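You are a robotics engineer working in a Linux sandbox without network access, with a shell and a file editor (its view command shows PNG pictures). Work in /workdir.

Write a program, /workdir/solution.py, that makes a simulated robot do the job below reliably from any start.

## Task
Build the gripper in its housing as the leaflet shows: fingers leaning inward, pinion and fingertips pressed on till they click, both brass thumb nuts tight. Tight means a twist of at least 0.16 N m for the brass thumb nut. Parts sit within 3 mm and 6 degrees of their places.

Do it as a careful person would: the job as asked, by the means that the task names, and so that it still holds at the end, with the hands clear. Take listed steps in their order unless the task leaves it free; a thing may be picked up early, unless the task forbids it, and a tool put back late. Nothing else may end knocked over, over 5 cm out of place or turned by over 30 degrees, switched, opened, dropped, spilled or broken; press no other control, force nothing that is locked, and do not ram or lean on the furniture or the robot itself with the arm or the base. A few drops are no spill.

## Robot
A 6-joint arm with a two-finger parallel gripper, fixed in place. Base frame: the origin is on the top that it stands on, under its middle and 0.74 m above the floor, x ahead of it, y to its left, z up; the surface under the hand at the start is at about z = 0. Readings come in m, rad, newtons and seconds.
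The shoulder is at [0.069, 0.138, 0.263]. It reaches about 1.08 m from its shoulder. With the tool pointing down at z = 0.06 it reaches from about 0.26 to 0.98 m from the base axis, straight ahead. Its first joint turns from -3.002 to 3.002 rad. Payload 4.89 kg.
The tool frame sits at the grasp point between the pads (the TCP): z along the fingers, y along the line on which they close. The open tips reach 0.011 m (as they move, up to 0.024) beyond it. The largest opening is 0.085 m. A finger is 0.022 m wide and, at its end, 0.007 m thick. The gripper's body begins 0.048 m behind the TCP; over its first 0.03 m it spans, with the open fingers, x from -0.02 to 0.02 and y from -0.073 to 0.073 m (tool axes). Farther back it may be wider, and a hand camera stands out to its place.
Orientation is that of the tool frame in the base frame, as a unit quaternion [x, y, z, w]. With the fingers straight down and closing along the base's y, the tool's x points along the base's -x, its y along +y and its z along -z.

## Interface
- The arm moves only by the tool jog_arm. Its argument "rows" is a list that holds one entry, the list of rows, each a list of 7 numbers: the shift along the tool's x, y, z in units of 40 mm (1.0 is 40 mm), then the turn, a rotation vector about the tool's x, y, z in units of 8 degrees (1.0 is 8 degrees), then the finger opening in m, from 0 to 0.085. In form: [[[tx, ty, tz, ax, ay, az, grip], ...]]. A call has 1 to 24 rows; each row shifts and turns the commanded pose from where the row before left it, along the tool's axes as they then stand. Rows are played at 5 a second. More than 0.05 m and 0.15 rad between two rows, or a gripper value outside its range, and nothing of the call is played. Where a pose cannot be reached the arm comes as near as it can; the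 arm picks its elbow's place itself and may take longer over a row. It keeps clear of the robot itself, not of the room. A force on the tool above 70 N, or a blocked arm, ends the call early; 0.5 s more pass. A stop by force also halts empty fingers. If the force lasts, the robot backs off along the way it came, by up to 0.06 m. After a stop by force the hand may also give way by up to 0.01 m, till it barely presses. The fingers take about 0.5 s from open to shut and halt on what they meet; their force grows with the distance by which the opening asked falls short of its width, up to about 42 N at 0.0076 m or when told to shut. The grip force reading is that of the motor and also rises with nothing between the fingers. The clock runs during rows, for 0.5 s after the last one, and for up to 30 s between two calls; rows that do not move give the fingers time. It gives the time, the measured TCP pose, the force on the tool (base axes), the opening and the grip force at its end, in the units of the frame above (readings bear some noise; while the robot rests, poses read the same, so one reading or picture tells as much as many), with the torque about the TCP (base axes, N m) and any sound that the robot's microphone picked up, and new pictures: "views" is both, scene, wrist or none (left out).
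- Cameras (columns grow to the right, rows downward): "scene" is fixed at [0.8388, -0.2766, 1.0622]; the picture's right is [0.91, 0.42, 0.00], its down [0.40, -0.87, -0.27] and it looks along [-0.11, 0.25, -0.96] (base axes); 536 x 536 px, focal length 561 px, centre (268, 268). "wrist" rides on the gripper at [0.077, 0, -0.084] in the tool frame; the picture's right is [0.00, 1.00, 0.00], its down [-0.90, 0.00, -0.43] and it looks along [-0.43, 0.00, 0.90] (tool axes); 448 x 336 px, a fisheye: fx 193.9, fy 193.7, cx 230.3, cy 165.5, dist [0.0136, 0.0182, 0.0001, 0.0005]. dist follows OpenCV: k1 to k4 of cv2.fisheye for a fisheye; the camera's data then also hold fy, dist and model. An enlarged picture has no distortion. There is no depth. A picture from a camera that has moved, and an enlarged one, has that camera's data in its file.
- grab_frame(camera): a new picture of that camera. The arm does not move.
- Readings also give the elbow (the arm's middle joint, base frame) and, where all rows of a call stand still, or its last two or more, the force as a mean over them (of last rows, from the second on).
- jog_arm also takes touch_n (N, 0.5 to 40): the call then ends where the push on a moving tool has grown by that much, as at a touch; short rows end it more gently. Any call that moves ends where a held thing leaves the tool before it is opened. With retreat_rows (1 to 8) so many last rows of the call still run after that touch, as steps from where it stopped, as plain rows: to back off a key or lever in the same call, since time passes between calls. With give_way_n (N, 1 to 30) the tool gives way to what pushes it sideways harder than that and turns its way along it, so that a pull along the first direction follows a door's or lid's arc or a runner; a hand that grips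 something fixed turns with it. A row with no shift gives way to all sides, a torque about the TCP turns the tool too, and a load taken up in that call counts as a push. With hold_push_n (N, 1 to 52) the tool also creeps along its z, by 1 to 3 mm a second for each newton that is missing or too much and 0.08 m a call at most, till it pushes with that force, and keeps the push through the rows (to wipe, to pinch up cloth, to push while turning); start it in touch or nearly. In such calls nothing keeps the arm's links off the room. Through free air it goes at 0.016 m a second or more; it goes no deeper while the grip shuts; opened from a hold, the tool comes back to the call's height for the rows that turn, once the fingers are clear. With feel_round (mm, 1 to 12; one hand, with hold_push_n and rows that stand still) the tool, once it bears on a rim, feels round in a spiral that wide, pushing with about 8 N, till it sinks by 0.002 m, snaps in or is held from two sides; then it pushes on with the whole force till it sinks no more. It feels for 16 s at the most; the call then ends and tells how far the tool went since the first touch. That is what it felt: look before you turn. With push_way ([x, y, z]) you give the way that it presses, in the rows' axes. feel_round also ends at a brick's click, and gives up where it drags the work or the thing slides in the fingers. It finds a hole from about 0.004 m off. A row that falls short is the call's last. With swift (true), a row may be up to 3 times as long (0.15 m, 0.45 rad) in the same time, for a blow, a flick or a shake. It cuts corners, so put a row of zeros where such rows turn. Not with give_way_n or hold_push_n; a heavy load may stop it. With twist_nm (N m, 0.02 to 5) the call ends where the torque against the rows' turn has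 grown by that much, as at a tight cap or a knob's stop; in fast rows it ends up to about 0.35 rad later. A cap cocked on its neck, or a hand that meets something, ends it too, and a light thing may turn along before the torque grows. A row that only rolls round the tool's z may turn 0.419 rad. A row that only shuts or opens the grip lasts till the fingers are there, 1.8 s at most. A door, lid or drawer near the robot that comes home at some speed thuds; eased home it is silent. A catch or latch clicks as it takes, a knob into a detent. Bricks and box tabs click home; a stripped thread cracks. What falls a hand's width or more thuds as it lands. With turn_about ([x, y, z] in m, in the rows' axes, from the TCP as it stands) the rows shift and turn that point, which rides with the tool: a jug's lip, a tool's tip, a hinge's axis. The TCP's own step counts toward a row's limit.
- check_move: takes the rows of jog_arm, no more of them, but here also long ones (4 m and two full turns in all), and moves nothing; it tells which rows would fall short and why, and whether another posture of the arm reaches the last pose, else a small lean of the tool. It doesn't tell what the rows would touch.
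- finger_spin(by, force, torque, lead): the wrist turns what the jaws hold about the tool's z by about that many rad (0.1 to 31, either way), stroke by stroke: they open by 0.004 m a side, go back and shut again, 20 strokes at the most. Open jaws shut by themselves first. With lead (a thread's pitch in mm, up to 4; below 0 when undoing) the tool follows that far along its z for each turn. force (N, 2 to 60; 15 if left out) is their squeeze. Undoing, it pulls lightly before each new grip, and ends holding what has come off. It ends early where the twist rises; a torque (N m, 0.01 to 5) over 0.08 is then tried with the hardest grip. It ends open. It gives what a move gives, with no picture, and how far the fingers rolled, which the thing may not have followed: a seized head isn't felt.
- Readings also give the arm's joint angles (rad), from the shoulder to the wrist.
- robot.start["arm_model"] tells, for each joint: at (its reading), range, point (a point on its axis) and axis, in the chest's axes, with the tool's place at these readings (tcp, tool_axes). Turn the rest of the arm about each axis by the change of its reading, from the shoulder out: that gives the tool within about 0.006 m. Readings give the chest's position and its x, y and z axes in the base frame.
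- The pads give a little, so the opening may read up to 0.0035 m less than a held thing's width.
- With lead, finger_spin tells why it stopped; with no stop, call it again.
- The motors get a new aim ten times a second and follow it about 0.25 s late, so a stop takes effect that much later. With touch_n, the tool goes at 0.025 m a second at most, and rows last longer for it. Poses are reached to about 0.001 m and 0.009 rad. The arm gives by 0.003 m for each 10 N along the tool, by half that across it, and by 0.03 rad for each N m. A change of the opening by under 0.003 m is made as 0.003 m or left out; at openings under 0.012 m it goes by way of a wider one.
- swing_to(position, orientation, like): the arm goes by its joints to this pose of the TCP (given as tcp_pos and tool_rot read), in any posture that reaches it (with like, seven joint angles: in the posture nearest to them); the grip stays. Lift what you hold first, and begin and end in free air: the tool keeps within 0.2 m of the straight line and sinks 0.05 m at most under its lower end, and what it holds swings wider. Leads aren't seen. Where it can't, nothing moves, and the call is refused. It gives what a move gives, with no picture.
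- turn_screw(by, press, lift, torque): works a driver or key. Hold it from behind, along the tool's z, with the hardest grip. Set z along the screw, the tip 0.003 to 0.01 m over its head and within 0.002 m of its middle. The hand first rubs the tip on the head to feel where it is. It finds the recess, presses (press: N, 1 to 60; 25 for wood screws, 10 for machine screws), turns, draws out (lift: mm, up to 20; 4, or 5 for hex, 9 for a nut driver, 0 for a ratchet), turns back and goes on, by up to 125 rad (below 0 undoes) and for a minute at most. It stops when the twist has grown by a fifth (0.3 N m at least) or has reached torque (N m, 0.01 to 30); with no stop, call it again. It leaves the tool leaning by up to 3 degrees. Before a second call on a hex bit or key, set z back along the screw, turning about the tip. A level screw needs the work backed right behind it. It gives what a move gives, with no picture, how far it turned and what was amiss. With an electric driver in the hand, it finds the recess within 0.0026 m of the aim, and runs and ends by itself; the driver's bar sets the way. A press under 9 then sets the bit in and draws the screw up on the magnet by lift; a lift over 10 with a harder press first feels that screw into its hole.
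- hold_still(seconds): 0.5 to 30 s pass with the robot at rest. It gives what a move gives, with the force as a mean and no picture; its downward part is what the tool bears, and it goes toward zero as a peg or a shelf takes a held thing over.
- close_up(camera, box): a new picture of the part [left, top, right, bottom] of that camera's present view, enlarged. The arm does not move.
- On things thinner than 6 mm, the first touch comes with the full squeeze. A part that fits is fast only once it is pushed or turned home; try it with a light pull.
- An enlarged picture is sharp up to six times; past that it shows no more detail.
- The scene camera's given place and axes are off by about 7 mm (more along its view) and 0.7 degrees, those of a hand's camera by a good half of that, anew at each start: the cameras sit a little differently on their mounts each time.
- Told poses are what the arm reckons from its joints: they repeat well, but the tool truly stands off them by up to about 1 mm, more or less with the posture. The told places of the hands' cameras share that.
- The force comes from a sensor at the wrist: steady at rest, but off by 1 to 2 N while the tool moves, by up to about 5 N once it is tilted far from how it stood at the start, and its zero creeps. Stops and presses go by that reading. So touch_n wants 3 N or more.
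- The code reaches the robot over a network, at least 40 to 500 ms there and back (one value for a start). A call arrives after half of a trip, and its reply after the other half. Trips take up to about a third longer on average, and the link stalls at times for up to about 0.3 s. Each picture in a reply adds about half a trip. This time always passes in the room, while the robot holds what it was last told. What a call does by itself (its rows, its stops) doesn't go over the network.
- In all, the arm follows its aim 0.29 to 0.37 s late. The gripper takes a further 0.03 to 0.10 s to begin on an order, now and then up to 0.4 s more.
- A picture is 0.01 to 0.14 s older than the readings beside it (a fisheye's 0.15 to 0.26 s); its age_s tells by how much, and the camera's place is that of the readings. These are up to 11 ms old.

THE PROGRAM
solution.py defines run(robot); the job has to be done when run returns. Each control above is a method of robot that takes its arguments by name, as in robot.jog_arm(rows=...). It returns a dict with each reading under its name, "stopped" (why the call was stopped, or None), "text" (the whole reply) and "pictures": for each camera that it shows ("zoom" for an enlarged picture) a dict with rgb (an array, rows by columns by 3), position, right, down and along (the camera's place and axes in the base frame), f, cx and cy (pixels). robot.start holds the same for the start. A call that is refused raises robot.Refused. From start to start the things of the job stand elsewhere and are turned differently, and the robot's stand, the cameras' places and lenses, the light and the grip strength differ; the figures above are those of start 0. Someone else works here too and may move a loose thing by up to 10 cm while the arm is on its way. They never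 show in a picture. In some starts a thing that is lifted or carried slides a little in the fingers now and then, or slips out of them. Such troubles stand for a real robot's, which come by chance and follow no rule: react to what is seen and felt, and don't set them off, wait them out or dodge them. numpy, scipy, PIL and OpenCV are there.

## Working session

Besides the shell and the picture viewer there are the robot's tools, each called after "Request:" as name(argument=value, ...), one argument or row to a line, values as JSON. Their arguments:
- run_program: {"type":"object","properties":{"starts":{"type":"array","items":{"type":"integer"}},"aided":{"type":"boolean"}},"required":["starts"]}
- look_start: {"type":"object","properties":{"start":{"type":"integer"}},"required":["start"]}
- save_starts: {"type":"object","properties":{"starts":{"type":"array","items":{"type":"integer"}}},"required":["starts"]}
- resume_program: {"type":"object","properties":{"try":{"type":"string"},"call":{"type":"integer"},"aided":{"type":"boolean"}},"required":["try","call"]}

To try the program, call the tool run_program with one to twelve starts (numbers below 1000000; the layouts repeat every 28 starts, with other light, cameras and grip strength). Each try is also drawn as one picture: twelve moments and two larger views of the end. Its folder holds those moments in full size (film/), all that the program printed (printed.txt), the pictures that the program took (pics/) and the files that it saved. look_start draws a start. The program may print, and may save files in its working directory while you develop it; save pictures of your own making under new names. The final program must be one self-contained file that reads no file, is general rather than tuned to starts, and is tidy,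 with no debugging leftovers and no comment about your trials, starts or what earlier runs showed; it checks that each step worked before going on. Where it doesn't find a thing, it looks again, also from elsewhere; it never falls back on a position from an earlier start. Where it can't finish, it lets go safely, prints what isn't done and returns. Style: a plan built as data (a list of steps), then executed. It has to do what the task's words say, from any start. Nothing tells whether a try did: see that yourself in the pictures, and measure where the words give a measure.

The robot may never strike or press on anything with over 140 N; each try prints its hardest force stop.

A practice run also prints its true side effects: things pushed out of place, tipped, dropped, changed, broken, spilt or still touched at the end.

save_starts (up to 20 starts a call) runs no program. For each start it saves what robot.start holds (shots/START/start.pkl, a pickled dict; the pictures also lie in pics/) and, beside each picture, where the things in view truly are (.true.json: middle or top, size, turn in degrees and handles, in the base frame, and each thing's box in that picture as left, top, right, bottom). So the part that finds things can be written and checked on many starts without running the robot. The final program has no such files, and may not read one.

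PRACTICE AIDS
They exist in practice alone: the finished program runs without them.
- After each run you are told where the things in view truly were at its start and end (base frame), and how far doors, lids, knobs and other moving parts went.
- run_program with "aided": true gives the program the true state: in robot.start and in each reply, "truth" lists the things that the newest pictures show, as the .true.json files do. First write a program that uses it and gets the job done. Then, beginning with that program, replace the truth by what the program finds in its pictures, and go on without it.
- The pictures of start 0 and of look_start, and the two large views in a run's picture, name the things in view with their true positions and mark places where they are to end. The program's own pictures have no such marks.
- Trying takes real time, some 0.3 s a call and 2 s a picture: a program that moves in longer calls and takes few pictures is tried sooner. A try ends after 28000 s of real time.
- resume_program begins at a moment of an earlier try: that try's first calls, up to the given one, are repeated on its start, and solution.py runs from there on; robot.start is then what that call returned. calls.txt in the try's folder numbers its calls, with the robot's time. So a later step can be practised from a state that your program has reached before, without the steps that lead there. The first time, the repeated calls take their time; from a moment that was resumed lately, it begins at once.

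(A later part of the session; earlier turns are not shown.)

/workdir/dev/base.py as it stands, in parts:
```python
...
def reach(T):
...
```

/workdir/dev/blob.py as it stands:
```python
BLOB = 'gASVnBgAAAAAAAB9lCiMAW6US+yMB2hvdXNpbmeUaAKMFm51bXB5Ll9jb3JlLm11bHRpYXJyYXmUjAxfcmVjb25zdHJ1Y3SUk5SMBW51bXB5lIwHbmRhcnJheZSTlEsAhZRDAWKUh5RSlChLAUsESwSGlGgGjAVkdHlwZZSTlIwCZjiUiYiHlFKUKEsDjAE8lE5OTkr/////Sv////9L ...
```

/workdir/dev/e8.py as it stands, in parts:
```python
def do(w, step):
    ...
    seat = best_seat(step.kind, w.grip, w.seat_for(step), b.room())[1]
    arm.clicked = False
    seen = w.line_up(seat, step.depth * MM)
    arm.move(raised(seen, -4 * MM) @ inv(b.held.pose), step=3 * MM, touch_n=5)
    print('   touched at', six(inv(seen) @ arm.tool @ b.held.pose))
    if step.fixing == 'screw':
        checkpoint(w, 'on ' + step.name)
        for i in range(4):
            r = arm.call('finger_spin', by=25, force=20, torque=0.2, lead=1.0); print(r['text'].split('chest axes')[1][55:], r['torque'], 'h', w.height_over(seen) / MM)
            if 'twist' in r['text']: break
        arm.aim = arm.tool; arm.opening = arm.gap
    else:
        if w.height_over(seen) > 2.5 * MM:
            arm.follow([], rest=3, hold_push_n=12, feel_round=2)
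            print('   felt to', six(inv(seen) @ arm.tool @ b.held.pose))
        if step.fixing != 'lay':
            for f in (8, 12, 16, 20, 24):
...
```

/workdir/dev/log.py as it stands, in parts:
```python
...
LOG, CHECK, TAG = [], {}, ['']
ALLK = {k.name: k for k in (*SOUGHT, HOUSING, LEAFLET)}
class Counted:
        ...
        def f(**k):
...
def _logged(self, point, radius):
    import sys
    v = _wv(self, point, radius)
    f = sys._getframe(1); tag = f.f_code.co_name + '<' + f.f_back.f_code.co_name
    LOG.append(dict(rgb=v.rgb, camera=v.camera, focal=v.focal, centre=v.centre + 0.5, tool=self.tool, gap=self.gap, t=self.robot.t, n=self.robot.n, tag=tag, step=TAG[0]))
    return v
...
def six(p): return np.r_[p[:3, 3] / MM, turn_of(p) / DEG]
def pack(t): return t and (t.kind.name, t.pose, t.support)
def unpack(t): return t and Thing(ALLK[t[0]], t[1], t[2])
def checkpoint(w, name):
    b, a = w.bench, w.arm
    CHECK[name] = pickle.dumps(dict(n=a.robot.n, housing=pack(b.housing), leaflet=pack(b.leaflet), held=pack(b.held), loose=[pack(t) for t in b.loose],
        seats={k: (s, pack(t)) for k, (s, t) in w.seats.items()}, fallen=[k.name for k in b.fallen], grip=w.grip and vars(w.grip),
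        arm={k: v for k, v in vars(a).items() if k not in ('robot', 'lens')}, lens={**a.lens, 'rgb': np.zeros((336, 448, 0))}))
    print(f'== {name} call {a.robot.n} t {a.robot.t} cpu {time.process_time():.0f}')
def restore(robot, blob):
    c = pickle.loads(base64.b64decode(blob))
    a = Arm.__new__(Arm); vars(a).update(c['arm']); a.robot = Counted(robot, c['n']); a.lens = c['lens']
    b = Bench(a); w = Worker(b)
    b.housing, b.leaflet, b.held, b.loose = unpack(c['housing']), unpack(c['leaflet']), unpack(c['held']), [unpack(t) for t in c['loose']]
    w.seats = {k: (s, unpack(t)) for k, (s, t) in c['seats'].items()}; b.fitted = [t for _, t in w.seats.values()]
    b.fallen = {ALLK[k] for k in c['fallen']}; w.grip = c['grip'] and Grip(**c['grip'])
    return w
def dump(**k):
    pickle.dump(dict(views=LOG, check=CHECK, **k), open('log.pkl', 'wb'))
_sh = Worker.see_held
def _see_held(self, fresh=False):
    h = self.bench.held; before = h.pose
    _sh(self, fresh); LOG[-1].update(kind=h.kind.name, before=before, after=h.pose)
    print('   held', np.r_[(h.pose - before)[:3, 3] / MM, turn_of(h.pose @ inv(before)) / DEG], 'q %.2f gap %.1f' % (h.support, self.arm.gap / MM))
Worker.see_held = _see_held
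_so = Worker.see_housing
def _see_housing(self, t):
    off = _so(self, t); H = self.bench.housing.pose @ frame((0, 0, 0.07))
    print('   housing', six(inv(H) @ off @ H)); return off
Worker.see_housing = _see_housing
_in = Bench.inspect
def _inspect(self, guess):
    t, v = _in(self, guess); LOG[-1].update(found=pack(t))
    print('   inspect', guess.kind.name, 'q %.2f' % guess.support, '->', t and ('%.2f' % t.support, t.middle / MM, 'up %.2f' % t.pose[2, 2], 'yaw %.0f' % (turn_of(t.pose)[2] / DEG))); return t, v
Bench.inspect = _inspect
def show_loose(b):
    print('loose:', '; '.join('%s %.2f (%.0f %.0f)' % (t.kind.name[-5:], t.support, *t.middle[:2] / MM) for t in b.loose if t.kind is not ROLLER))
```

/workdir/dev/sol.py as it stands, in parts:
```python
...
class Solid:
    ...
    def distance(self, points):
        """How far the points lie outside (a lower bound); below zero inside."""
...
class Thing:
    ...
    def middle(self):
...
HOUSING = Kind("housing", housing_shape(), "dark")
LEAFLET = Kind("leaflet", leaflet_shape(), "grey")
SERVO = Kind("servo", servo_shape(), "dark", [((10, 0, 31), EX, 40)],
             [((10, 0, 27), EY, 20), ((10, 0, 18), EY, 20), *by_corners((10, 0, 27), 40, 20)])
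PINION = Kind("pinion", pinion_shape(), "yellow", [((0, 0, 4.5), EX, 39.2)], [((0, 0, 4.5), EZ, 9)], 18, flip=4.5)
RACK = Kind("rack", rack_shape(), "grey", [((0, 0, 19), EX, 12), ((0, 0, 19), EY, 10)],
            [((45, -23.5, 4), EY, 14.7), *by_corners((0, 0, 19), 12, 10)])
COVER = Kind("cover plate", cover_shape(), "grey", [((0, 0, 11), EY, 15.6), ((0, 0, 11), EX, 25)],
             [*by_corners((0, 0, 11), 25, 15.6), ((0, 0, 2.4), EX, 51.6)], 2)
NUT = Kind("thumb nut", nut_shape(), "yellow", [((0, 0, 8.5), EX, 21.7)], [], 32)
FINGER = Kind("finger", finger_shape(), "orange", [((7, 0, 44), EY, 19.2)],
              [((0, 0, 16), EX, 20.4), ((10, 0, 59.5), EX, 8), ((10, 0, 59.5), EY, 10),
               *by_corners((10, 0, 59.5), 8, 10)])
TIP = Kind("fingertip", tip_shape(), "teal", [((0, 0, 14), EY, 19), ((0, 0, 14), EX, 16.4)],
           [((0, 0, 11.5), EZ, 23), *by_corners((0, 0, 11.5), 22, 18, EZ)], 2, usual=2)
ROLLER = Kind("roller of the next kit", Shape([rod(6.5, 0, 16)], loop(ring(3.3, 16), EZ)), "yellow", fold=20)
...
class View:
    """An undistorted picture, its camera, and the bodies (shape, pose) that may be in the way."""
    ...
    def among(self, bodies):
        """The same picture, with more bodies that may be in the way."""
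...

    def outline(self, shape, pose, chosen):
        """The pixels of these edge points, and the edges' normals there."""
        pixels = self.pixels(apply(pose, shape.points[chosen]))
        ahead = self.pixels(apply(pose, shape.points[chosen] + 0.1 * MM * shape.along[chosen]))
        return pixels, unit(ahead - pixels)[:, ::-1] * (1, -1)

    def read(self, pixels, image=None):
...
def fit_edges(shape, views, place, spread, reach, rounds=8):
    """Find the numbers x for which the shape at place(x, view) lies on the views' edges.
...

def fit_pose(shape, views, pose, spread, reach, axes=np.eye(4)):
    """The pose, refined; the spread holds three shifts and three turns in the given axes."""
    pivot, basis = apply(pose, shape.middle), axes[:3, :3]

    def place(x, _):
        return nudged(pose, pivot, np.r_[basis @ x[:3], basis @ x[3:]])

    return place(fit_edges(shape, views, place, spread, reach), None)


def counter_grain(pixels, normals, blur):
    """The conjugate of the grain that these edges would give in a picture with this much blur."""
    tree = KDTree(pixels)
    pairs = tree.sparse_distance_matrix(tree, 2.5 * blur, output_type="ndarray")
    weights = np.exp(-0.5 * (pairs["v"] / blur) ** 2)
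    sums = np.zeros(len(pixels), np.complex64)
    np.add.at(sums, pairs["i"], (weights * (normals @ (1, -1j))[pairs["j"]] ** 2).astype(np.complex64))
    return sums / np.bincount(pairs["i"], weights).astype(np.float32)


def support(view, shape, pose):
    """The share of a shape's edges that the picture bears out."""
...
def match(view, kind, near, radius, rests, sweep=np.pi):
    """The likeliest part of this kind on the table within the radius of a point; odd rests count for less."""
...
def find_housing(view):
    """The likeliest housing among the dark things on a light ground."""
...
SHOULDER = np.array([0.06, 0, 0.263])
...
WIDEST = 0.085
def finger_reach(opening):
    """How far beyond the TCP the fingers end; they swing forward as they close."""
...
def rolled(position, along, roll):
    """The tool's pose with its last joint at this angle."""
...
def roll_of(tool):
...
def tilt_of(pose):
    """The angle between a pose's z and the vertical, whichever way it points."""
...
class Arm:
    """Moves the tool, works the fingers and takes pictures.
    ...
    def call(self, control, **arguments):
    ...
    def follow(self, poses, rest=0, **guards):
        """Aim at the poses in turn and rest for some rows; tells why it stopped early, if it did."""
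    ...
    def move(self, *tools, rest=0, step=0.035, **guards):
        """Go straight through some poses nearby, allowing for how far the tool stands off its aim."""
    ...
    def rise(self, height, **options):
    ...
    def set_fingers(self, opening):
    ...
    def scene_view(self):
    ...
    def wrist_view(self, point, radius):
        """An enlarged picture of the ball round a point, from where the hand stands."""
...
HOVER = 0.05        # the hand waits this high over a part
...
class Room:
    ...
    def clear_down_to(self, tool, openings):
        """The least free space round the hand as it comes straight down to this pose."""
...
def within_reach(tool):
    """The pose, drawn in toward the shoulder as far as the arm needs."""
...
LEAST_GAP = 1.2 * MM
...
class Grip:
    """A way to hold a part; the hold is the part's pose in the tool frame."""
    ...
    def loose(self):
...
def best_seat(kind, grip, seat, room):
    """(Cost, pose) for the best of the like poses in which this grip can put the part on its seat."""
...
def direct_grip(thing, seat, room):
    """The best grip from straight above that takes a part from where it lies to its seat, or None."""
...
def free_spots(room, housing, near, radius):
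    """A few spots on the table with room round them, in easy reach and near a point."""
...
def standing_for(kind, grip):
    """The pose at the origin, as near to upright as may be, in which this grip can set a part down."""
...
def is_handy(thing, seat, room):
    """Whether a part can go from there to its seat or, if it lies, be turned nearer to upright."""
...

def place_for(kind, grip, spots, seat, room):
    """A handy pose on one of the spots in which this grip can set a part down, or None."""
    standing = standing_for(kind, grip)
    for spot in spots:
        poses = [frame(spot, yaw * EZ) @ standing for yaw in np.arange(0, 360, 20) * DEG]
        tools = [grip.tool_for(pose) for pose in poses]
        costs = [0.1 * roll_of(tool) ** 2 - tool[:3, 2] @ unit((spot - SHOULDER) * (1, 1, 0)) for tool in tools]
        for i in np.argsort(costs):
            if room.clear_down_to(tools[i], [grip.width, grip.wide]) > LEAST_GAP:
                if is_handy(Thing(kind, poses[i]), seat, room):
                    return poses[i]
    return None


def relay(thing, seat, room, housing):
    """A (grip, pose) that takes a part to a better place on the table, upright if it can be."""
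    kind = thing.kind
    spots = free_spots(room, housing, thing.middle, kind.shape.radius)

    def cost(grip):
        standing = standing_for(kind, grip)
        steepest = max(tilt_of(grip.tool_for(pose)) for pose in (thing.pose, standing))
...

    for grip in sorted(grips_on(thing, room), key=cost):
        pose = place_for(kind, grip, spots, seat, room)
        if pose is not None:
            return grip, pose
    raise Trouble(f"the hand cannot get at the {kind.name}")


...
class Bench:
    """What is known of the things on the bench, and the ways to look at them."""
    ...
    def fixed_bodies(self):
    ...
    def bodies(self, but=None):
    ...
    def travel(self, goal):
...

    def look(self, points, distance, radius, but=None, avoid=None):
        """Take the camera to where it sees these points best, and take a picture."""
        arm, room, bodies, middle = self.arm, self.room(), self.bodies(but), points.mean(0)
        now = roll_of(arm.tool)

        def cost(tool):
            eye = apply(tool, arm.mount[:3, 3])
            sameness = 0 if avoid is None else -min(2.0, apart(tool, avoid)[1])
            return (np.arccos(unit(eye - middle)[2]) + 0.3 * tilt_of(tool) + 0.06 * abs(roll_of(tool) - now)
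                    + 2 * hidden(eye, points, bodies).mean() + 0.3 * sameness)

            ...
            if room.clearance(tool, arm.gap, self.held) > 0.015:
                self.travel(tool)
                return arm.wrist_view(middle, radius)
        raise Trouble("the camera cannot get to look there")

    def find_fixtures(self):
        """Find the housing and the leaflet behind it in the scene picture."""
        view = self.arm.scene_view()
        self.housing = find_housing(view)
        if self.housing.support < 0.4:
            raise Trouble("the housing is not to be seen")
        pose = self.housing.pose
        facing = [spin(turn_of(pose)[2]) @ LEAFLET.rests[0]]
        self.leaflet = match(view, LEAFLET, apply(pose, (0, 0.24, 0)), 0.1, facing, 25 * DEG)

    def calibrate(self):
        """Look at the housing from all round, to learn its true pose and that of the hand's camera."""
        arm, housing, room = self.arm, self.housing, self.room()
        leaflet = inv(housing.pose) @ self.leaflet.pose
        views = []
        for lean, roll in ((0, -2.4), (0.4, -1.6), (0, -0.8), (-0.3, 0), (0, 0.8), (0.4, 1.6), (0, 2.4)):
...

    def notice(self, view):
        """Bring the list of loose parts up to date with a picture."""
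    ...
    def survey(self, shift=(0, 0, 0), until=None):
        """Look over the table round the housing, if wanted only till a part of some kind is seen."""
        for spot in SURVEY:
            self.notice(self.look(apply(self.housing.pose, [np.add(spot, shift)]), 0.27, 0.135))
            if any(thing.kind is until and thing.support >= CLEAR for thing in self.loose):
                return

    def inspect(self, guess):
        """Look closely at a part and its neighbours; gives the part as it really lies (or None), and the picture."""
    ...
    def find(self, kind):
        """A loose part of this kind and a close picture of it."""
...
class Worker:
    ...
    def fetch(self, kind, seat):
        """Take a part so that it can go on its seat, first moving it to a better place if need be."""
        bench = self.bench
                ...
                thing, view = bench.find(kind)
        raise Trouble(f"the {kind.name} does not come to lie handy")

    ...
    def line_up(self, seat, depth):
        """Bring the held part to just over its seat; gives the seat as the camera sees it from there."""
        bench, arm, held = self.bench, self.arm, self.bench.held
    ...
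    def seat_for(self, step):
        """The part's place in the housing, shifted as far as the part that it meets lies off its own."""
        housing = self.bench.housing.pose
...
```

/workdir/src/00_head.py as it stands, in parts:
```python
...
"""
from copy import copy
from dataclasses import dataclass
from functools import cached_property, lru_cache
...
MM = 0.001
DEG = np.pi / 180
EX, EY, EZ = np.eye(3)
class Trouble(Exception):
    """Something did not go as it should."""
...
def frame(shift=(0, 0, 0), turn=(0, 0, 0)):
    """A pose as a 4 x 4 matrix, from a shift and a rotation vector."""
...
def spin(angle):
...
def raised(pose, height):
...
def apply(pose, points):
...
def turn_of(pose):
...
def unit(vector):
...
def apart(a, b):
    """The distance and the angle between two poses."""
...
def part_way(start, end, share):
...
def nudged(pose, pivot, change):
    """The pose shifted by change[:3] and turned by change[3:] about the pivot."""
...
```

View /tmp/m.png

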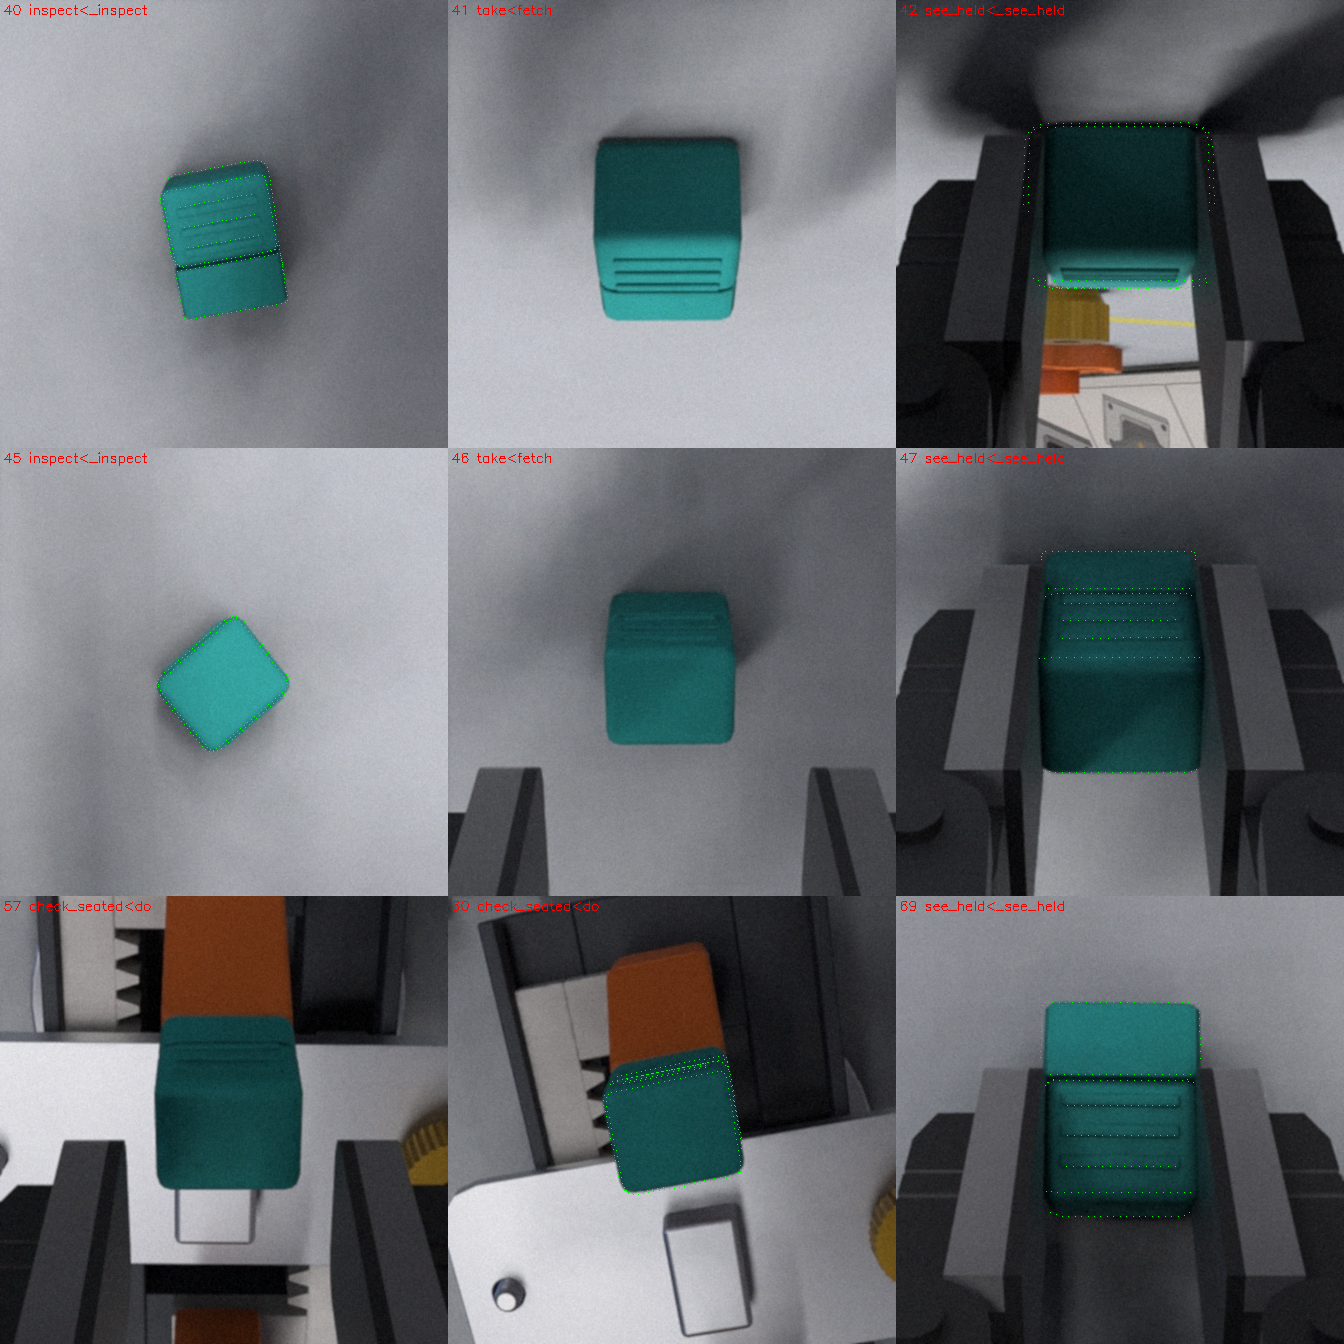

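```bash
cd /workdir
python3 - <<'EOF'
p='/workdir/src/30_vision.py'; s=open(p).read()
a=s.index('def fit_pose'); b=s.index('def counter_grain')
s=s[:a]+'''def fit_pose(shape, views, pose, spread, reach, axes=np.eye(4)):
    """The pose, refined; the spread holds three shifts and three turns in the given axes.

    The shape may seem a little larger or smaller than it is, so that its size tells little of its distance.
    """
    pivot, basis = apply(pose, shape.middle), axes[:3, :3]

    def place(x, _):
        grown = frame(-x[6] * shape.middle) @ np.diag([1 + x[6]] * 3 + [1])
        return nudged(pose, pivot, np.r_[basis @ x[:3], basis @ x[3:6]]) @ grown

    x = fit_edges(shape, views, place, (*spread, 0.1 * MM / shape.radius), reach)
    return place(np.r_[x[:6], 0], None)


'''+s[b:]
open(p,'w').write(s)
p='/workdir/src/70_bench.py'; s=open(p).read()
a=s.index('    def find_fixtures'); b=s.index('    def calibrate')
s=s[:a]+'''    def find_fixtures(self):
        """Find the housing and the leaflet behind it; if they do not show, lift the hand and use its camera too."""
        arm = self.arm
        for attempt in range(5):
            if attempt % 2:
                arm.rise(0.06, rest=2)
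            view = arm.wrist_view(np.array([0.7, 0, 0]), 0.4) if attempt in (2, 4) else arm.scene_view()
            self.housing = find_housing(view)
            if self.housing.support >= 0.4:
                facing = [spin(turn_of(self.housing.pose)[2]) @ LEAFLET.rests[0]]
                self.leaflet = match(view, LEAFLET, apply(self.housing.pose, (0, 0.24, 0)), 0.1, facing, 25 * DEG)
                return
        raise Trouble("the housing is not to be seen")

'''+s[b:]
open(p,'w').write(s)
EOF
cat > src/75_plan.py <<'EOF'
# ---------------------------------------------------------------- the plan

@dataclass
class Step:
    """One part to put in. Places are in millimetres and degrees, in the housing's frame."""

    name: str
    kind: Kind
    at: tuple
    yaw: float
    depth: float                    # how high over its place it can first meet something
    fixing: str = "lay"             # lay, click or screw
    rests: float = 0                # how high over its place it rests until it is fixed
    meets: str = None               # the earlier step whose part it has to line up with
    meets_at: tuple = (0, 0, 0)     # and where, in its own frame


PLAN = [
    Step("servo", SERVO, (0, 0, 32), 0, 14.2),
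    Step("pinion", PINION, (0, 0, 70), 0, 6, "click", 1.3, "servo"),
    Step("first rack", RACK, (-53, 0, 69.6), 0, 10, meets="pinion", meets_at=(53, -18, 0)),
    Step("second rack", RACK, (53, 0, 69.6), 180, 10, meets="pinion", meets_at=(53, -18, 0)),
    Step("cover plate", COVER, (0, 0, 79.5), 0, 12.5),
    Step("first thumb nut", NUT, (0, 45.9, 84.3), 0, 7.7, "screw", 5.4),
    Step("second thumb nut", NUT, (0, -45.9, 84.3), 0, 7.7, "screw", 5.4),
    Step("first finger", FINGER, (-53, 0, 77.4), 0, 24.5, meets="first rack"),
    Step("second finger", FINGER, (53, 0, 77.4), 180, 24.5, meets="second rack"),
    Step("first fingertip", TIP, (-43, 0, 132.8), 0, 8.5, "click", 1.3, "first finger"),
    Step("second fingertip", TIP, (43, 0, 132.8), 0, 8.5, "click", 1.3, "second finger"),
]


EOF
cat > src/80_work.py <<'EOF'
# ---------------------------------------------------------------- handling the parts

SQUEEZE = 8 * MM    # the opening asked falls short of the width by this much
RIM = 0.0795        # the height of the housing's walls
PITCH = 1 * MM      # of the studs' thread
TIGHT = 0.25        # N m, well over the least that counts as tight

# How far a pose may be off in a fit: three shifts and three turns.
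NEARLY_KNOWN = (MM, MM, MM, 0.1 * DEG, 0.1 * DEG, 0.3 * DEG)
ABOUT_TO_TAKE = (3 * MM, 3 * MM, 0.5 * MM, 1e-5, 1e-5, 5 * DEG)
JUST_TAKEN = (0.7 * MM, 0.2 * MM, 0.7 * MM, 0.03 * DEG, 0.05 * DEG, 0.2 * DEG)
SLID = (2 * MM, 0.2 * MM, 3 * MM, 0.03 * DEG, 3 * DEG, 0.2 * DEG)
PUT_IN = (2 * MM, 2 * MM, 2 * MM, 0.1 * DEG, 0.1 * DEG, 2 * DEG)
ASKEW = (4 * MM, 4 * MM, 4 * MM, 5 * DEG, 5 * DEG, 5 * DEG)


class Hand:
    """Takes parts, carries them and sets them down."""

    def __init__(self, bench):
        self.bench, self.arm = bench, bench.arm
        self.grip = None

    @property
    def carried(self):
        """The held part, with its pose in the base frame."""
        return Thing(self.bench.held.kind, self.arm.tool @ self.bench.held.pose)

    def tool_for(self, pose):
        return pose @ inv(self.bench.held.pose)

    def is_holding(self):
        return -4 * MM < self.arm.gap - self.grip.width < 2.5 * MM

    def fetch(self, thing, view, seat):
        """Take a part so that it can go on its seat, first moving it to a better place if need be."""
        bench, kind = self.bench, thing.kind
        for _ in range(5):
            room = bench.room(but=thing)
            grip = direct_grip(thing, seat, room)
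            if grip:
                return self.take(thing, grip, view)
            grip, pose = relay(thing, seat, room, bench.housing.pose)
            self.take(thing, grip, view)
            thing, view = bench.inspect(self.set_down(pose))
            if not thing:
                thing, view = bench.find(kind)
        raise Trouble(f"the {kind.name} does not come to lie handy")

    def take(self, thing, grip, top_view):
        bench, arm, kind = self.bench, self.arm, thing.kind
        arm.opening, self.grip = grip.wide, grip
        bench.travel(raised(grip.tool_for(thing.pose), HOVER))
        view = arm.wrist_view(thing.middle, kind.shape.radius + 0.012).among(bench.bodies(but=thing))
        pose = fit_pose(kind.shape, [top_view, view], thing.pose, ABOUT_TO_TAKE, 1.5 * MM)
        if support(view, kind.shape, pose) < 0.35:
            raise Trouble(f"the {kind.name} is not where it was")
        if arm.move(grip.tool_for(pose), rest=1, touch_n=8):
            raise Trouble(f"the hand met something on its way to the {kind.name}")
        arm.set_fingers(max(0, grip.width - SQUEEZE))
        if not self.is_holding():
            raise Trouble(f"the fingers did not close on the {kind.name}")
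        bench.loose.remove(thing)
        view = arm.wrist_view(thing.middle, kind.shape.radius + 0.008).among(bench.bodies())
        hold = grip.hold.copy()
        hold[[0, 2], 3] = (inv(arm.tool) @ pose)[[0, 2], 3]
        pose = fit_pose(kind.shape, [view], arm.tool @ hold, JUST_TAKEN, MM, arm.tool)
        bench.held = Thing(kind, inv(arm.tool) @ pose, support(view, kind.shape, pose))
        if arm.rise(HOVER):
            raise Trouble(f"the {kind.name} did not come up")

    def see_held(self):
        """Take a picture of the held part; if it has slid in the fingers, learn how it lies now."""
        arm, held, shape = self.arm, self.bench.held, self.bench.held.kind.shape
        if not self.is_holding():
            raise Trouble(f"the {held.kind.name} has left the fingers")
        view = arm.wrist_view(self.carried.middle, shape.radius + 0.008).among(self.bench.fixed_bodies())
        known = self.carried.pose
        unmoved = support(view, shape, known)
        if unmoved < held.support - 0.08:
            starts = [arm.tool @ frame((x * MM, 0, z * MM)) @ held.pose for x, z in product((0, -3, 3), (0, 3, 6, -3))]
            poses = [fit_pose(shape, [view], start, SLID, 1.5 * MM, arm.tool) for start in starts]
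            pose = max(poses, key=lambda pose: support(view, shape, pose) - 10 * apart(pose, known)[0])
            if support(view, shape, pose) - 10 * apart(pose, known)[0] > unmoved + 0.1:
                held.pose, held.support = inv(arm.tool) @ pose, support(view, shape, pose)
            elif unmoved < 0.25:
                raise Trouble(f"it is not clear how the {held.kind.name} lies in the fingers")

    def let_go(self, opening):
        """Open the fingers; gives the part as it was left."""
        thing = self.carried
        self.arm.set_fingers(opening)
        self.bench.held = None
        return thing

    def set_down(self, pose):
        """Set the held part on the table; gives it as a loose part."""
        bench, arm, kind = self.bench, self.arm, self.bench.held.kind
        thing = Thing(kind, pose)
        bench.travel(self.tool_for(raised(pose, 0.03)))
        self.see_held()
        arm.move(self.tool_for(raised(pose, 8 * MM)), touch_n=5)
        arm.move(self.tool_for(raised(pose, -4 * MM)), step=2 * MM, touch_n=3)
        if self.carried.middle[2] - thing.middle[2] > 6 * MM:
            raise Trouble(f"something is in the way of the {kind.name}")
        self.let_go(self.grip.wide)
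        bench.loose.append(thing)
        arm.rise(HOVER)
        return thing

    def put_aside(self):
        """Set the held part down on a free spot."""
        bench, kind, room = self.bench, self.bench.held.kind, self.bench.room()
        grip = replace(self.grip, hold=bench.held.pose)
        spots = free_spots(room, bench.housing.pose, self.carried.middle * (1, 1, 0), kind.shape.radius)
        pose = next(places_for(kind, grip, spots, room), None)
        if pose is None:
            raise Trouble(f"there is no place to set the {kind.name} down")
        self.set_down(pose)

    def recover(self):
        """After a mishap: get clear, and be rid of what is held, or note where it may have fallen."""
        bench, arm = self.bench, self.arm
        arm.follow([], rest=2)
        if bench.held and not self.is_holding():
            kind, below = bench.held.kind, np.r_[self.carried.middle[:2], bench.table]
            bench.fallen.add(kind)
            bench.loose.append(Thing(kind, frame(below) @ kind.rests[0]))
            bench.held = None
        if not bench.held and self.grip:
            arm.set_fingers(max(arm.opening, self.grip.loose))
        if arm.tool[2, 3] < bench.table + 0.2:
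            arm.move(within_reach(raised(arm.tool, HOVER)), touch_n=15)
        if bench.held:
            self.put_aside()


class Builder:
    """Carries out the steps of the plan."""

    def __init__(self, bench):
        self.bench, self.arm, self.hand = bench, bench.arm, Hand(bench)
        self.done = {}          # for each step: where its part was meant to go, and the part
        self.misplaced = None   # a part that lies wrongly in the housing, and a picture of it

    def carry_out(self, step):
        bench, hand = self.bench, self.hand
        seat = self.seat_for(step)
        found, self.misplaced = self.misplaced or bench.find(step.kind), None
        hand.fetch(*found, seat)
        _, seat = best_seat(step.kind, hand.grip, seat, bench.room())
        self.arm.clicked = False
        seen = self.enter(step, seat)
        fixed = {"lay": lambda _: True, "click": self.press, "screw": self.screw}[step.fixing](seen)
        thing = hand.let_go(max(self.arm.gap, hand.grip.loose))
        thing.pose = seat @ inv(seen) @ thing.pose if step.fixing != "screw" else seat
        self.confirm(step, thing, seat, fixed)

    def seat_for(self, step):
        """The part's place in the housing, shifted as far as the part that it meets lies off its own."""
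        seat = self.bench.housing.pose @ frame(np.multiply(step.at, MM), step.yaw * DEG * EZ)
        if step.meets:
            meant, other = self.done[step.meets]
            point = apply(seat, np.multiply(step.meets_at, MM))
            seat = frame((apply(other.pose @ inv(meant), point) - point) * (1, 1, 0)) @ seat
        return seat

    def housing_shift(self, view, thing):
        """How far the housing seems to be off its known pose in a picture that also shows this part."""
        housing = self.bench.housing.pose
        view = view.among([other.body for other in (*self.bench.fitted, thing)])
        return fit_pose(HOUSING.shape, [view], housing, NEARLY_KNOWN, 1.5 * MM) @ inv(housing)

    def housing_view(self):
        return self.arm.wrist_view(apply(self.bench.housing.pose, (0, 0, 0.07)), 0.085)

    def height_over(self, seat):
        return self.hand.carried.pose[2, 3] - seat[2, 3]

    def line_up(self, step, seat):
        """Bring the held part to just over its seat; gives the seat as the camera sees it from there."""
        bench, arm, hand, corners = self.bench, self.arm, self.hand, step.kind.shape.corners
        bench.travel(hand.tool_for(raised(seat, max(step.depth * MM, bench.table + RIM - seat[2, 3]) + 0.018)))
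        for tries in range(5):
            hand.see_held()
            if tries < 2:
                seen = self.housing_shift(self.housing_view(), hand.carried) @ seat
            goal = raised(seen, (step.depth + 3) * MM)
            off = apply(hand.carried.pose, corners) - apply(goal, corners)
            if tries and norm(off[:, :2], axis=1).max() < (0.35 + 0.1 * tries) * MM:
                break
            tool = part_way(arm.tool, hand.tool_for(goal), 0.7 if tries and abs(off).max() < 1.5 * MM else 1)
            above = raised(tool, max(4 * MM, off[:, 2].mean()))
            if arm.move(above, above, tool, rest=2, touch_n=5):
                raise Trouble(f"the {step.name} met something over its place")
        return seen

    def enter(self, step, seat):
        """Lower the held part till it rests in its place, feeling round if it bears on a rim."""
        arm, hand = self.arm, self.hand
        caught = (step.rests + min(2.5, (step.depth - step.rests) / 2)) * MM
        for width in (2, 3.5):
            seen = self.line_up(step, seat)
            arm.move(hand.tool_for(raised(seen, -4 * MM)), step=3 * MM, touch_n=5)
            if self.height_over(seen) > caught:
                arm.follow([], rest=3, hold_push_n=12, feel_round=width)
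            if not hand.is_holding():
                raise Trouble(f"the {step.name} has left the fingers")
            if self.height_over(seen) < caught or arm.clicked:
                return seen
            arm.rise(0.012)
        raise Trouble(f"the {step.name} does not go in")

    def press(self, seat):
        """Push the held part harder and harder till it clicks or the fingers slide on it."""
        arm = self.arm
        for force in (10, 14, 18, 22, 26):
            if arm.clicked or self.height_over(seat) < -1.2 * MM:
                break
            arm.follow([], rest=3, hold_push_n=force)
        arm.follow([], rest=3, hold_push_n=2)
        return arm.clicked

    def press_from_above(self, thing):
        """Push on top of a part with shut fingers till it clicks."""
        arm, shape = self.arm, thing.kind.shape
        top = apply(thing.pose, shape.corners[:, 2].max() * EZ)
        tool = rolled(top + finger_reach(0) * EZ, -EZ, roll_of(arm.tool))
        arm.opening = 0
        self.bench.travel(raised(tool, 0.02))
        arm.move(raised(tool, -4 * MM), step=3 * MM, touch_n=4)
        for force in (15, 25, 35):
            if not arm.clicked:
                arm.follow([], rest=3, hold_push_n=force)
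        return arm.clicked

    def screw(self, seat):
        """Turn the nut between the fingers down its stud; tells whether it came tight."""
        arm = self.arm
        for _ in range(6):
            turns = (self.height_over(seat) + 1.2 * MM) / PITCH
            by, torque = (min(31, 2 * np.pi * turns), TIGHT) if turns > 0.3 else (2, 0.8 * TIGHT)
            stopped = arm.call("finger_spin", by=by, force=20, torque=torque, lead=PITCH / MM)["stopped"]
            arm.aim, arm.opening = arm.tool, arm.gap
            if stopped or turns <= 0.3:
                return "twist" in str(stopped)
        return False

    def screw_on(self, thing, seat):
        """Go back to a nut that is on its stud, and turn it further."""
        bench, arm, hand = self.bench, self.arm, self.hand
        tool = rolled(hand.grip.tool_for(thing.pose)[:3, 3], -EZ, 0)
        arm.opening = hand.grip.wide
        bench.travel(raised(tool, 0.025))
        if arm.move(tool, touch_n=8):
            return False
        bench.held = Thing(thing.kind, inv(arm.tool) @ thing.pose)
        try:
            return self.screw(seat)
        finally:
            bench.held = None

    def measure(self, thing):
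        """Draw back from a part in the housing and look at it from two sides; gives the picture from above."""
        bench, arm, shape = self.bench, self.arm, thing.kind.shape
        arm.rise(0.03, rest=2)
        bench.loose.append(thing)
        views = []
        for from_above in (False, True):
            if from_above:
                bench.face(apply(thing.pose, shape.skin[::8]), 0.17, but=thing)
            shift = self.housing_shift(self.housing_view(), thing)
            views.append(arm.wrist_view(thing.middle, shape.radius + 0.01).moved(inv(shift)).among(bench.fixed_bodies()))
        bench.loose.remove(thing)

        def borne_out(pose):
            return np.mean([support(view, shape, pose) for view in views])

        poses = [fit_pose(shape, views, raised(thing.pose, up * MM), PUT_IN, 1.5 * MM) for up in (0, 3)]
        if max(map(borne_out, poses)) < 0.45:
            poses += [fit_pose(shape, views, raised(thing.pose, up * MM), ASKEW, 5 * MM) for up in (0, 5, 10)]
        thing.pose = max(poses, key=borne_out)
        thing.support = borne_out(thing.pose)
        return views[-1]

    def confirm(self, step, thing, seat, fixed):
        """Check that the part sits in its place and is fixed; where only the fixing lacks, see to that."""
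        bench = self.bench
        for tries_left in (2, 1, 0):
            view = self.measure(thing)
            if thing.support < 0.3:
                bench.fallen.add(step.kind)
                raise Trouble(f"the {step.name} is not to be seen in the housing")
            off = inv(seat) @ thing.pose
            turned = tilt_of(off) if step.kind.fold > 2 else norm(turn_of(off))
            in_line = norm(off[:2, 3]) < 2.2 * MM and turned < 4 * DEG
            if in_line and fixed and off[2, 3] < 2 * MM:
                bench.fitted.append(thing)
                self.done[step.name] = seat, thing
                return
            if not in_line or off[2, 3] > (step.rests + 2) * MM or not tries_left:
                break
            bench.loose.append(thing)
            try:
                fixed = self.screw_on(thing, seat) if step.fixing == "screw" else self.press_from_above(thing)
            finally:
                bench.loose.remove(thing)
        bench.loose.append(thing)
        self.misplaced = thing, view
        raise Trouble(f"the {step.name} does not sit right")


EOF
cat > src/90_run.py <<'EOF'
# ---------------------------------------------------------------- the job

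def persist(action, recover, attempts):
    """Do something, recovering from trouble between the attempts; the last trouble is passed on."""
    for attempts_left in reversed(range(attempts)):
        try:
            return action()
        except Trouble as trouble:
            print(f"Trouble: {trouble}.")
            recover()
            if not attempts_left:
                raise


def run(robot):
    bench = Bench(Arm(robot))
    builder = Builder(bench)
    try:
        persist(bench.get_to_know, lambda: None, 2)
        for step in PLAN:
            persist(lambda: builder.carry_out(step), lambda: persist(builder.hand.recover, lambda: None, 3), 6)
            print(f"The {step.name} is in.")
    except Trouble:
        print("Not done:", ", ".join(step.name for step in PLAN if step.name not in builder.done))
    builder.hand.withdraw()
EOF
python3 - <<'EOF'
p='/workdir/src/80_work.py'; s=open(p).read()
s=s.replace('''            self.put_aside()


class Builder''','''            self.put_aside()

    def withdraw(self):
        """End with empty fingers, high over the work; what is still held is first lowered till it bears."""
        arm = self.arm
        with suppress(Trouble):
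            if self.bench.held:
                arm.rise(self.bench.table - arm.tool[2, 3], touch_n=4)
                self.let_go(self.grip.wide)
            arm.move(within_reach(raised(arm.tool, max(0, 0.3 - arm.tool[2, 3]))))


class Builder''')
open(p,'w').write(s)
p='/workdir/src/00_head.py'; s=open(p).read()
s=s.replace("from copy import copy\nfrom dataclasses import dataclass","from contextlib import suppress\nfrom copy import copy\nfrom dataclasses import dataclass, replace")
open(p,'w').write(s)
p='/workdir/src/30_vision.py'; s=open(p).read()
s=s.replace('''    def outline(self''','''    def moved(self, shift):
        """The same picture, as if taken from a camera that is moved so."""
        return View(self.rgb, shift @ self.camera, self.focal, self.centre + 0.5, self.blockers)

    def outline(self''')
open(p,'w').write(s)
p='/workdir/src/65_grips.py'; s=open(p).read()
a=s.index('def place_for'); b=s.index('def relay')
s=s[:a]+'''def places_for(kind, grip, spots, room):
    """The poses on these spots in which this grip can set a part down; the easiest come first."""
    standing = standing_for(kind, grip)
    for spot in spots:
        poses = [frame(spot, yaw * EZ) @ standing for yaw in np.arange(0, 360, 20) * DEG]
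        tools = [grip.tool_for(pose) for pose in poses]
        costs = [0.1 * roll_of(tool) ** 2 - tool[:3, 2] @ unit((spot - SHOULDER) * (1, 1, 0)) for tool in tools]
        for i in np.argsort(costs):
            if room.clear_down_to(tools[i], [grip.width, grip.wide]) > LEAST_GAP:
                yield poses[i]


'''+s[b:]
s=s.replace('''        pose = place_for(kind, grip, spots, seat, room)
        if pose is not None:
            return grip, pose
''','''        for pose in places_for(kind, grip, spots, room):
            if is_handy(Thing(kind, pose), seat, room):
                return grip, pose
''')
open(p,'w').write(s)
p='/workdir/src/70_bench.py'; s=open(p).read()
s=s.replace('''    def look(self, points, distance, radius, but=None, avoid=None):
        """Take the camera to where it sees these points best, and take a picture."""''','''    def face(self, points, distance, but=None):
        """Take the camera to where it sees these points best."""''')
s=s.replace('''            sameness = 0 if avoid is None else -min(2.0, apart(tool, avoid)[1])
''','').replace(" + 0.3 * sameness)",")")
s=s.replace('''                self.travel(tool)
                return arm.wrist_view(middle, radius)
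        raise Trouble("the camera cannot get to look there")
''','''                return self.travel(tool)
        raise Trouble("the camera cannot get to look there")

    def look(self, points, distance, radius, but=None):
        self.face(points, distance, but)
        return self.arm.wrist_view(points.mean(0), radius)

    def get_to_know(self):
        self.arm.opening = WIDEST
        self.find_fixtures()
        self.calibrate()
        self.survey()
''')
s=s.replace('''            self.notice(self.look(apply(self.housing.pose, [np.add(spot, shift)]), 0.27, 0.135))
''','''            with suppress(Trouble):
                self.notice(self.look(apply(self.housing.pose, [np.add(spot, shift)]), 0.27, 0.135))
''')
open(p,'w').write(s)
# dev log
p='/workdir/dev/log.py'; s=open(p).read()
a=s.index('def checkpoint'); 
s=s[:a]+'''def checkpoint(w, name):
    b, a = w.bench, w.arm
    CHECK[name] = pickle.dumps(dict(n=a.robot.n, housing=pack(b.housing), leaflet=pack(b.leaflet), held=pack(b.held), loose=[pack(t) for t in b.loose],
        seats={k: (s, pack(t)) for k, (s, t) in w.done.items()}, fallen=[k.name for k in b.fallen], grip=w.hand.grip and vars(w.hand.grip),
        arm={k: v for k, v in vars(a).items() if k not in ('robot', 'lens')}, lens={**a.lens, 'rgb': np.zeros((336, 448, 0))}))
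    print(f'== {name} call {a.robot.n} t {a.robot.t} cpu {time.process_time():.0f}')
def restore(robot, blob):
    c = pickle.loads(base64.b64decode(blob))
    a = Arm.__new__(Arm); vars(a).update(c['arm']); a.robot = Counted(robot, c['n']); a.lens = c['lens']
    b = Bench(a); w = Builder(b)
    b.housing, b.leaflet, b.held, b.loose = unpack(c['housing']), unpack(c['leaflet']), unpack(c['held']), [unpack(t) for t in c['loose']]
    w.done = {k: (s, unpack(t)) for k, (s, t) in c['seats'].items()}; b.fitted = [t for _, t in w.done.values()]
    b.fallen = {ALLK[k] for k in c['fallen']}; w.hand.grip = c['grip'] and Grip(**c['grip'])
    return w
def dump(**k):
    pickle.dump(dict(views=LOG, check=CHECK, **k), open('log.pkl', 'wb'))
def after(cls, name):
    def deco(f):
        orig = getattr(cls, name)
        def g(self, *a, **k):
            pre = self.bench.held.pose if name == 'see_held' else None
            r = orig(self, *a, **k); f(self, r, *a, **({'pre': pre} if name == 'see_held' else {})); return r
        setattr(cls, name, g)
    return deco
@after(Hand, 'see_held')
def _(self, r, pre):
    h = self.bench.held; LOG[-1].update(kind=h.kind.name, before=pre, after=h.pose)
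    if h.pose is not pre: print('   SLID', np.r_[(h.pose - pre)[:3, 3] / MM, turn_of(h.pose @ inv(pre)) / DEG], 'q %.2f gap %.1f' % (h.support, self.arm.gap / MM), 'pic', len(LOG) - 1)
@after(Hand, 'take')
def _(self, r, thing, grip, view):
    h = self.bench.held; LOG[-1].update(kind=h.kind.name, before=grip.hold, after=h.pose)
    print('   took w%.0f tilt %.0f' % (grip.width / MM, tilt_of(self.arm.tool) / DEG), np.r_[(h.pose - grip.hold)[:3, 3] / MM, turn_of(h.pose @ inv(grip.hold)) / DEG], 'q %.2f gap %.1f' % (h.support, self.arm.gap / MM), 'pic', len(LOG) - 1)
@after(Builder, 'line_up')
def _(self, seen, step, seat): print('   lined', six(inv(seen) @ self.hand.carried.pose), 'seen', six(inv(seat) @ seen)[:3], 'pic', len(LOG) - 1)
@after(Builder, 'enter')
def _(self, seen, step, seat): self.seat = seat; print('   entered', six(inv(seen) @ self.hand.carried.pose))
@after(Builder, 'press')
def _(self, r, seen): print('   pressed', r, six(inv(seen) @ self.hand.carried.pose)[:3])
@after(Builder, 'screw')
def _(self, r, seen): print('   screwed', r, '%.1f' % (self.height_over(seen) / MM))
@after(Builder, 'measure')
def _(self, r, t): LOG[-1].update(found=pack(t)); print('   measured', six(inv(self.seat) @ t.pose), 'q %.2f' % t.support, 'pic', len(LOG) - 1)
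@after(Bench, 'inspect')
def _(self, r, guess):
    t = r[0]; LOG[-1].update(found=pack(t))
    print('   inspect', guess.kind.name, 'q %.2f' % guess.support, '->', t and '%.2f %s up %.2f' % (t.support, (t.middle / MM).round(), t.pose[2, 2]), 'pic', len(LOG) - 1)
def show_loose(b):
    print('loose:', '; '.join('%s %.2f (%.0f %.0f)' % (t.kind.name[-5:], t.support, *t.middle[:2] / MM) for t in b.loose if t.kind is not ROLLER))
@after(Bench, 'calibrate')
def _(self, r): print('housing', six(self.housing.pose), 'mount', six(self.arm.mount_error))
_co = Builder.carry_out
def _carry(self, step):
    if step.name in self.done: return
    TAG[0] = step.name
    if not CHECK: show_loose(self.bench)
    if step.name not in CHECK: checkpoint(self, step.name)
    return _co(self, step)
Builder.carry_out = _carry
_run, _B = run, Builder
def run(robot):
    import sys, io, traceback
    g = globals(); keep = []; out, buf = sys.stdout, io.StringIO(); sys.stdout = buf
    try:
        if 'BLOB' in g:
            w = restore(robot, BLOB); keep.append(w); w.bench.get_to_know = lambda: None
            g['Arm'], g['Bench'], g['Builder'] = (lambda r: w.arm), (lambda a: w.bench), (lambda b: w)
            _run(robot)
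        else:
            g['Builder'] = lambda b: keep.append(_B(b)) or keep[0]
            _run(Counted(robot))
    except Exception: print('CRASH', traceback.format_exc()[-900:])
    finally:
        sys.stdout = out; open('full.txt', 'w').write(buf.getvalue())
        print('\\n'.join(l for l in buf.getvalue().split('\\n') if not l.startswith(('   ', '==', 'The ', 'loose', 'housing')) or 'SLID' in l)[-1200:], 'done', len(keep[0].done))
        b = keep[0].bench
        dump(H=b.housing and b.housing.pose, L=b.leaflet and b.leaflet.pose, E=b.arm.mount_error)
'''
s=s.replace("tag = f.f_code.co_name + '<' + f.f_back.f_code.co_name","tag = f.f_code.co_name + '<' + f.f_back.f_code.co_name.replace('g', '', f.f_back.f_code.co_name == 'g')")
open(p,'w').write(s)
EOF
./build.sh dev/log.py; python3 -c "import solution"; python3 -m pyflakes dev/sol.py 2>/dev/null
```

```text
(no output)
```

Request:
run_program(
  starts=[21],
)

```text
start 21: the program ran to its end; ended at 149 s after 55 calls; force stops 0; side effects: gr servo is still touched; picture: runs/022_start21/film.png
truly, at the start (base frame, m): servo middle [0.054, 0.711, 0.022], turned -69.0 degrees; toothed rack middle [0.337, 0.377, 0.016], turned 40.0 degrees; gripper finger middle [0.12, 0.766, 0.032], turned -142.0 degrees; toothed rack middle [0.343, 0.647, 0.016], turned 99.0 degrees; gripper finger middle [0.127, 0.56, 0.032], turned -63.0 degrees; cover plate middle [0.224, 0.53, 0.009], turned -117.0 degrees; pinion middle [0.029, 0.557, 0.005], turned -48.0 degrees; fingertip middle [0.18, 0.608, 0.008], turned -83.0 degrees; fingertip middle [0.366, 0.791, 0.008], turned -133.0 degrees; brass thumb nut middle [-0.017, 0.459, 0.007], turned 36.0 degrees; brass thumb nut middle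 [0.155, 0.658, 0.007], turned -5.0 degrees; roller middle [0.14, 0.33, 0.008], turned -90.0 degrees; roller middle [0.185, 0.307, 0.008], turned -90.0 degrees; roller middle [0.14, 0.285, 0.008], turned -90.0 degrees; roller middle [0.185, 0.262, 0.008], turned -90.0 degrees; lobed disc middle [0.28, 0.25, 0.01], turned -78.0 degrees
truly, at the end (base frame, m): servo middle [0.054, 0.711, 0.072], turned -69.0 degrees; toothed rack middle [0.337, 0.377, 0.016], turned 40.0 degrees; gripper finger middle [0.12, 0.766, 0.032], turned -142.0 degrees; toothed rack middle [0.343, 0.647, 0.016], turned 99.0 degrees; gripper finger middle [0.127, 0.56, 0.032], turned -63.0 degrees; cover plate middle [0.224, 0.53, 0.009], turned -117.0 degrees; pinion middle [0.029, 0.557, 0.005], turned -48.0 degrees; fingertip middle [0.18, 0.608, 0.008], turned -83.0 degrees; fingertip middle [0.366, 0.791, 0.008], turned -133.0 degrees; brass thumb nut middle [-0.017, 0.459, 0.007], turned 36.0 degrees; brass thumb nut middle [0.155, 0.658, 0.007], turned -5.0 degrees; roller middle [0.14, 0.33, 0.008], turned -90.0 degrees; roller middle [0.14, 0.285, 0.008], turned -90.0 degrees; leaflet middle [0.507, 0.686, 0.133], turned -87.0 degrees
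CRASH recover, lambda: None, 3), 6)
  File "solution.py", line 1692, in persist
  File "solution.py", line 1706, in <lambda>
  File "solution.py", line 1799, in _carry
  File "solution.py", line 1497, in carry_out
  File "solution.py", line 1764, in g
  File "solution.py", line 1545, in enter
AttributeError: 'Step' object has no attribute 'rests'. Did you mean: 'meets'?

 done 0
```

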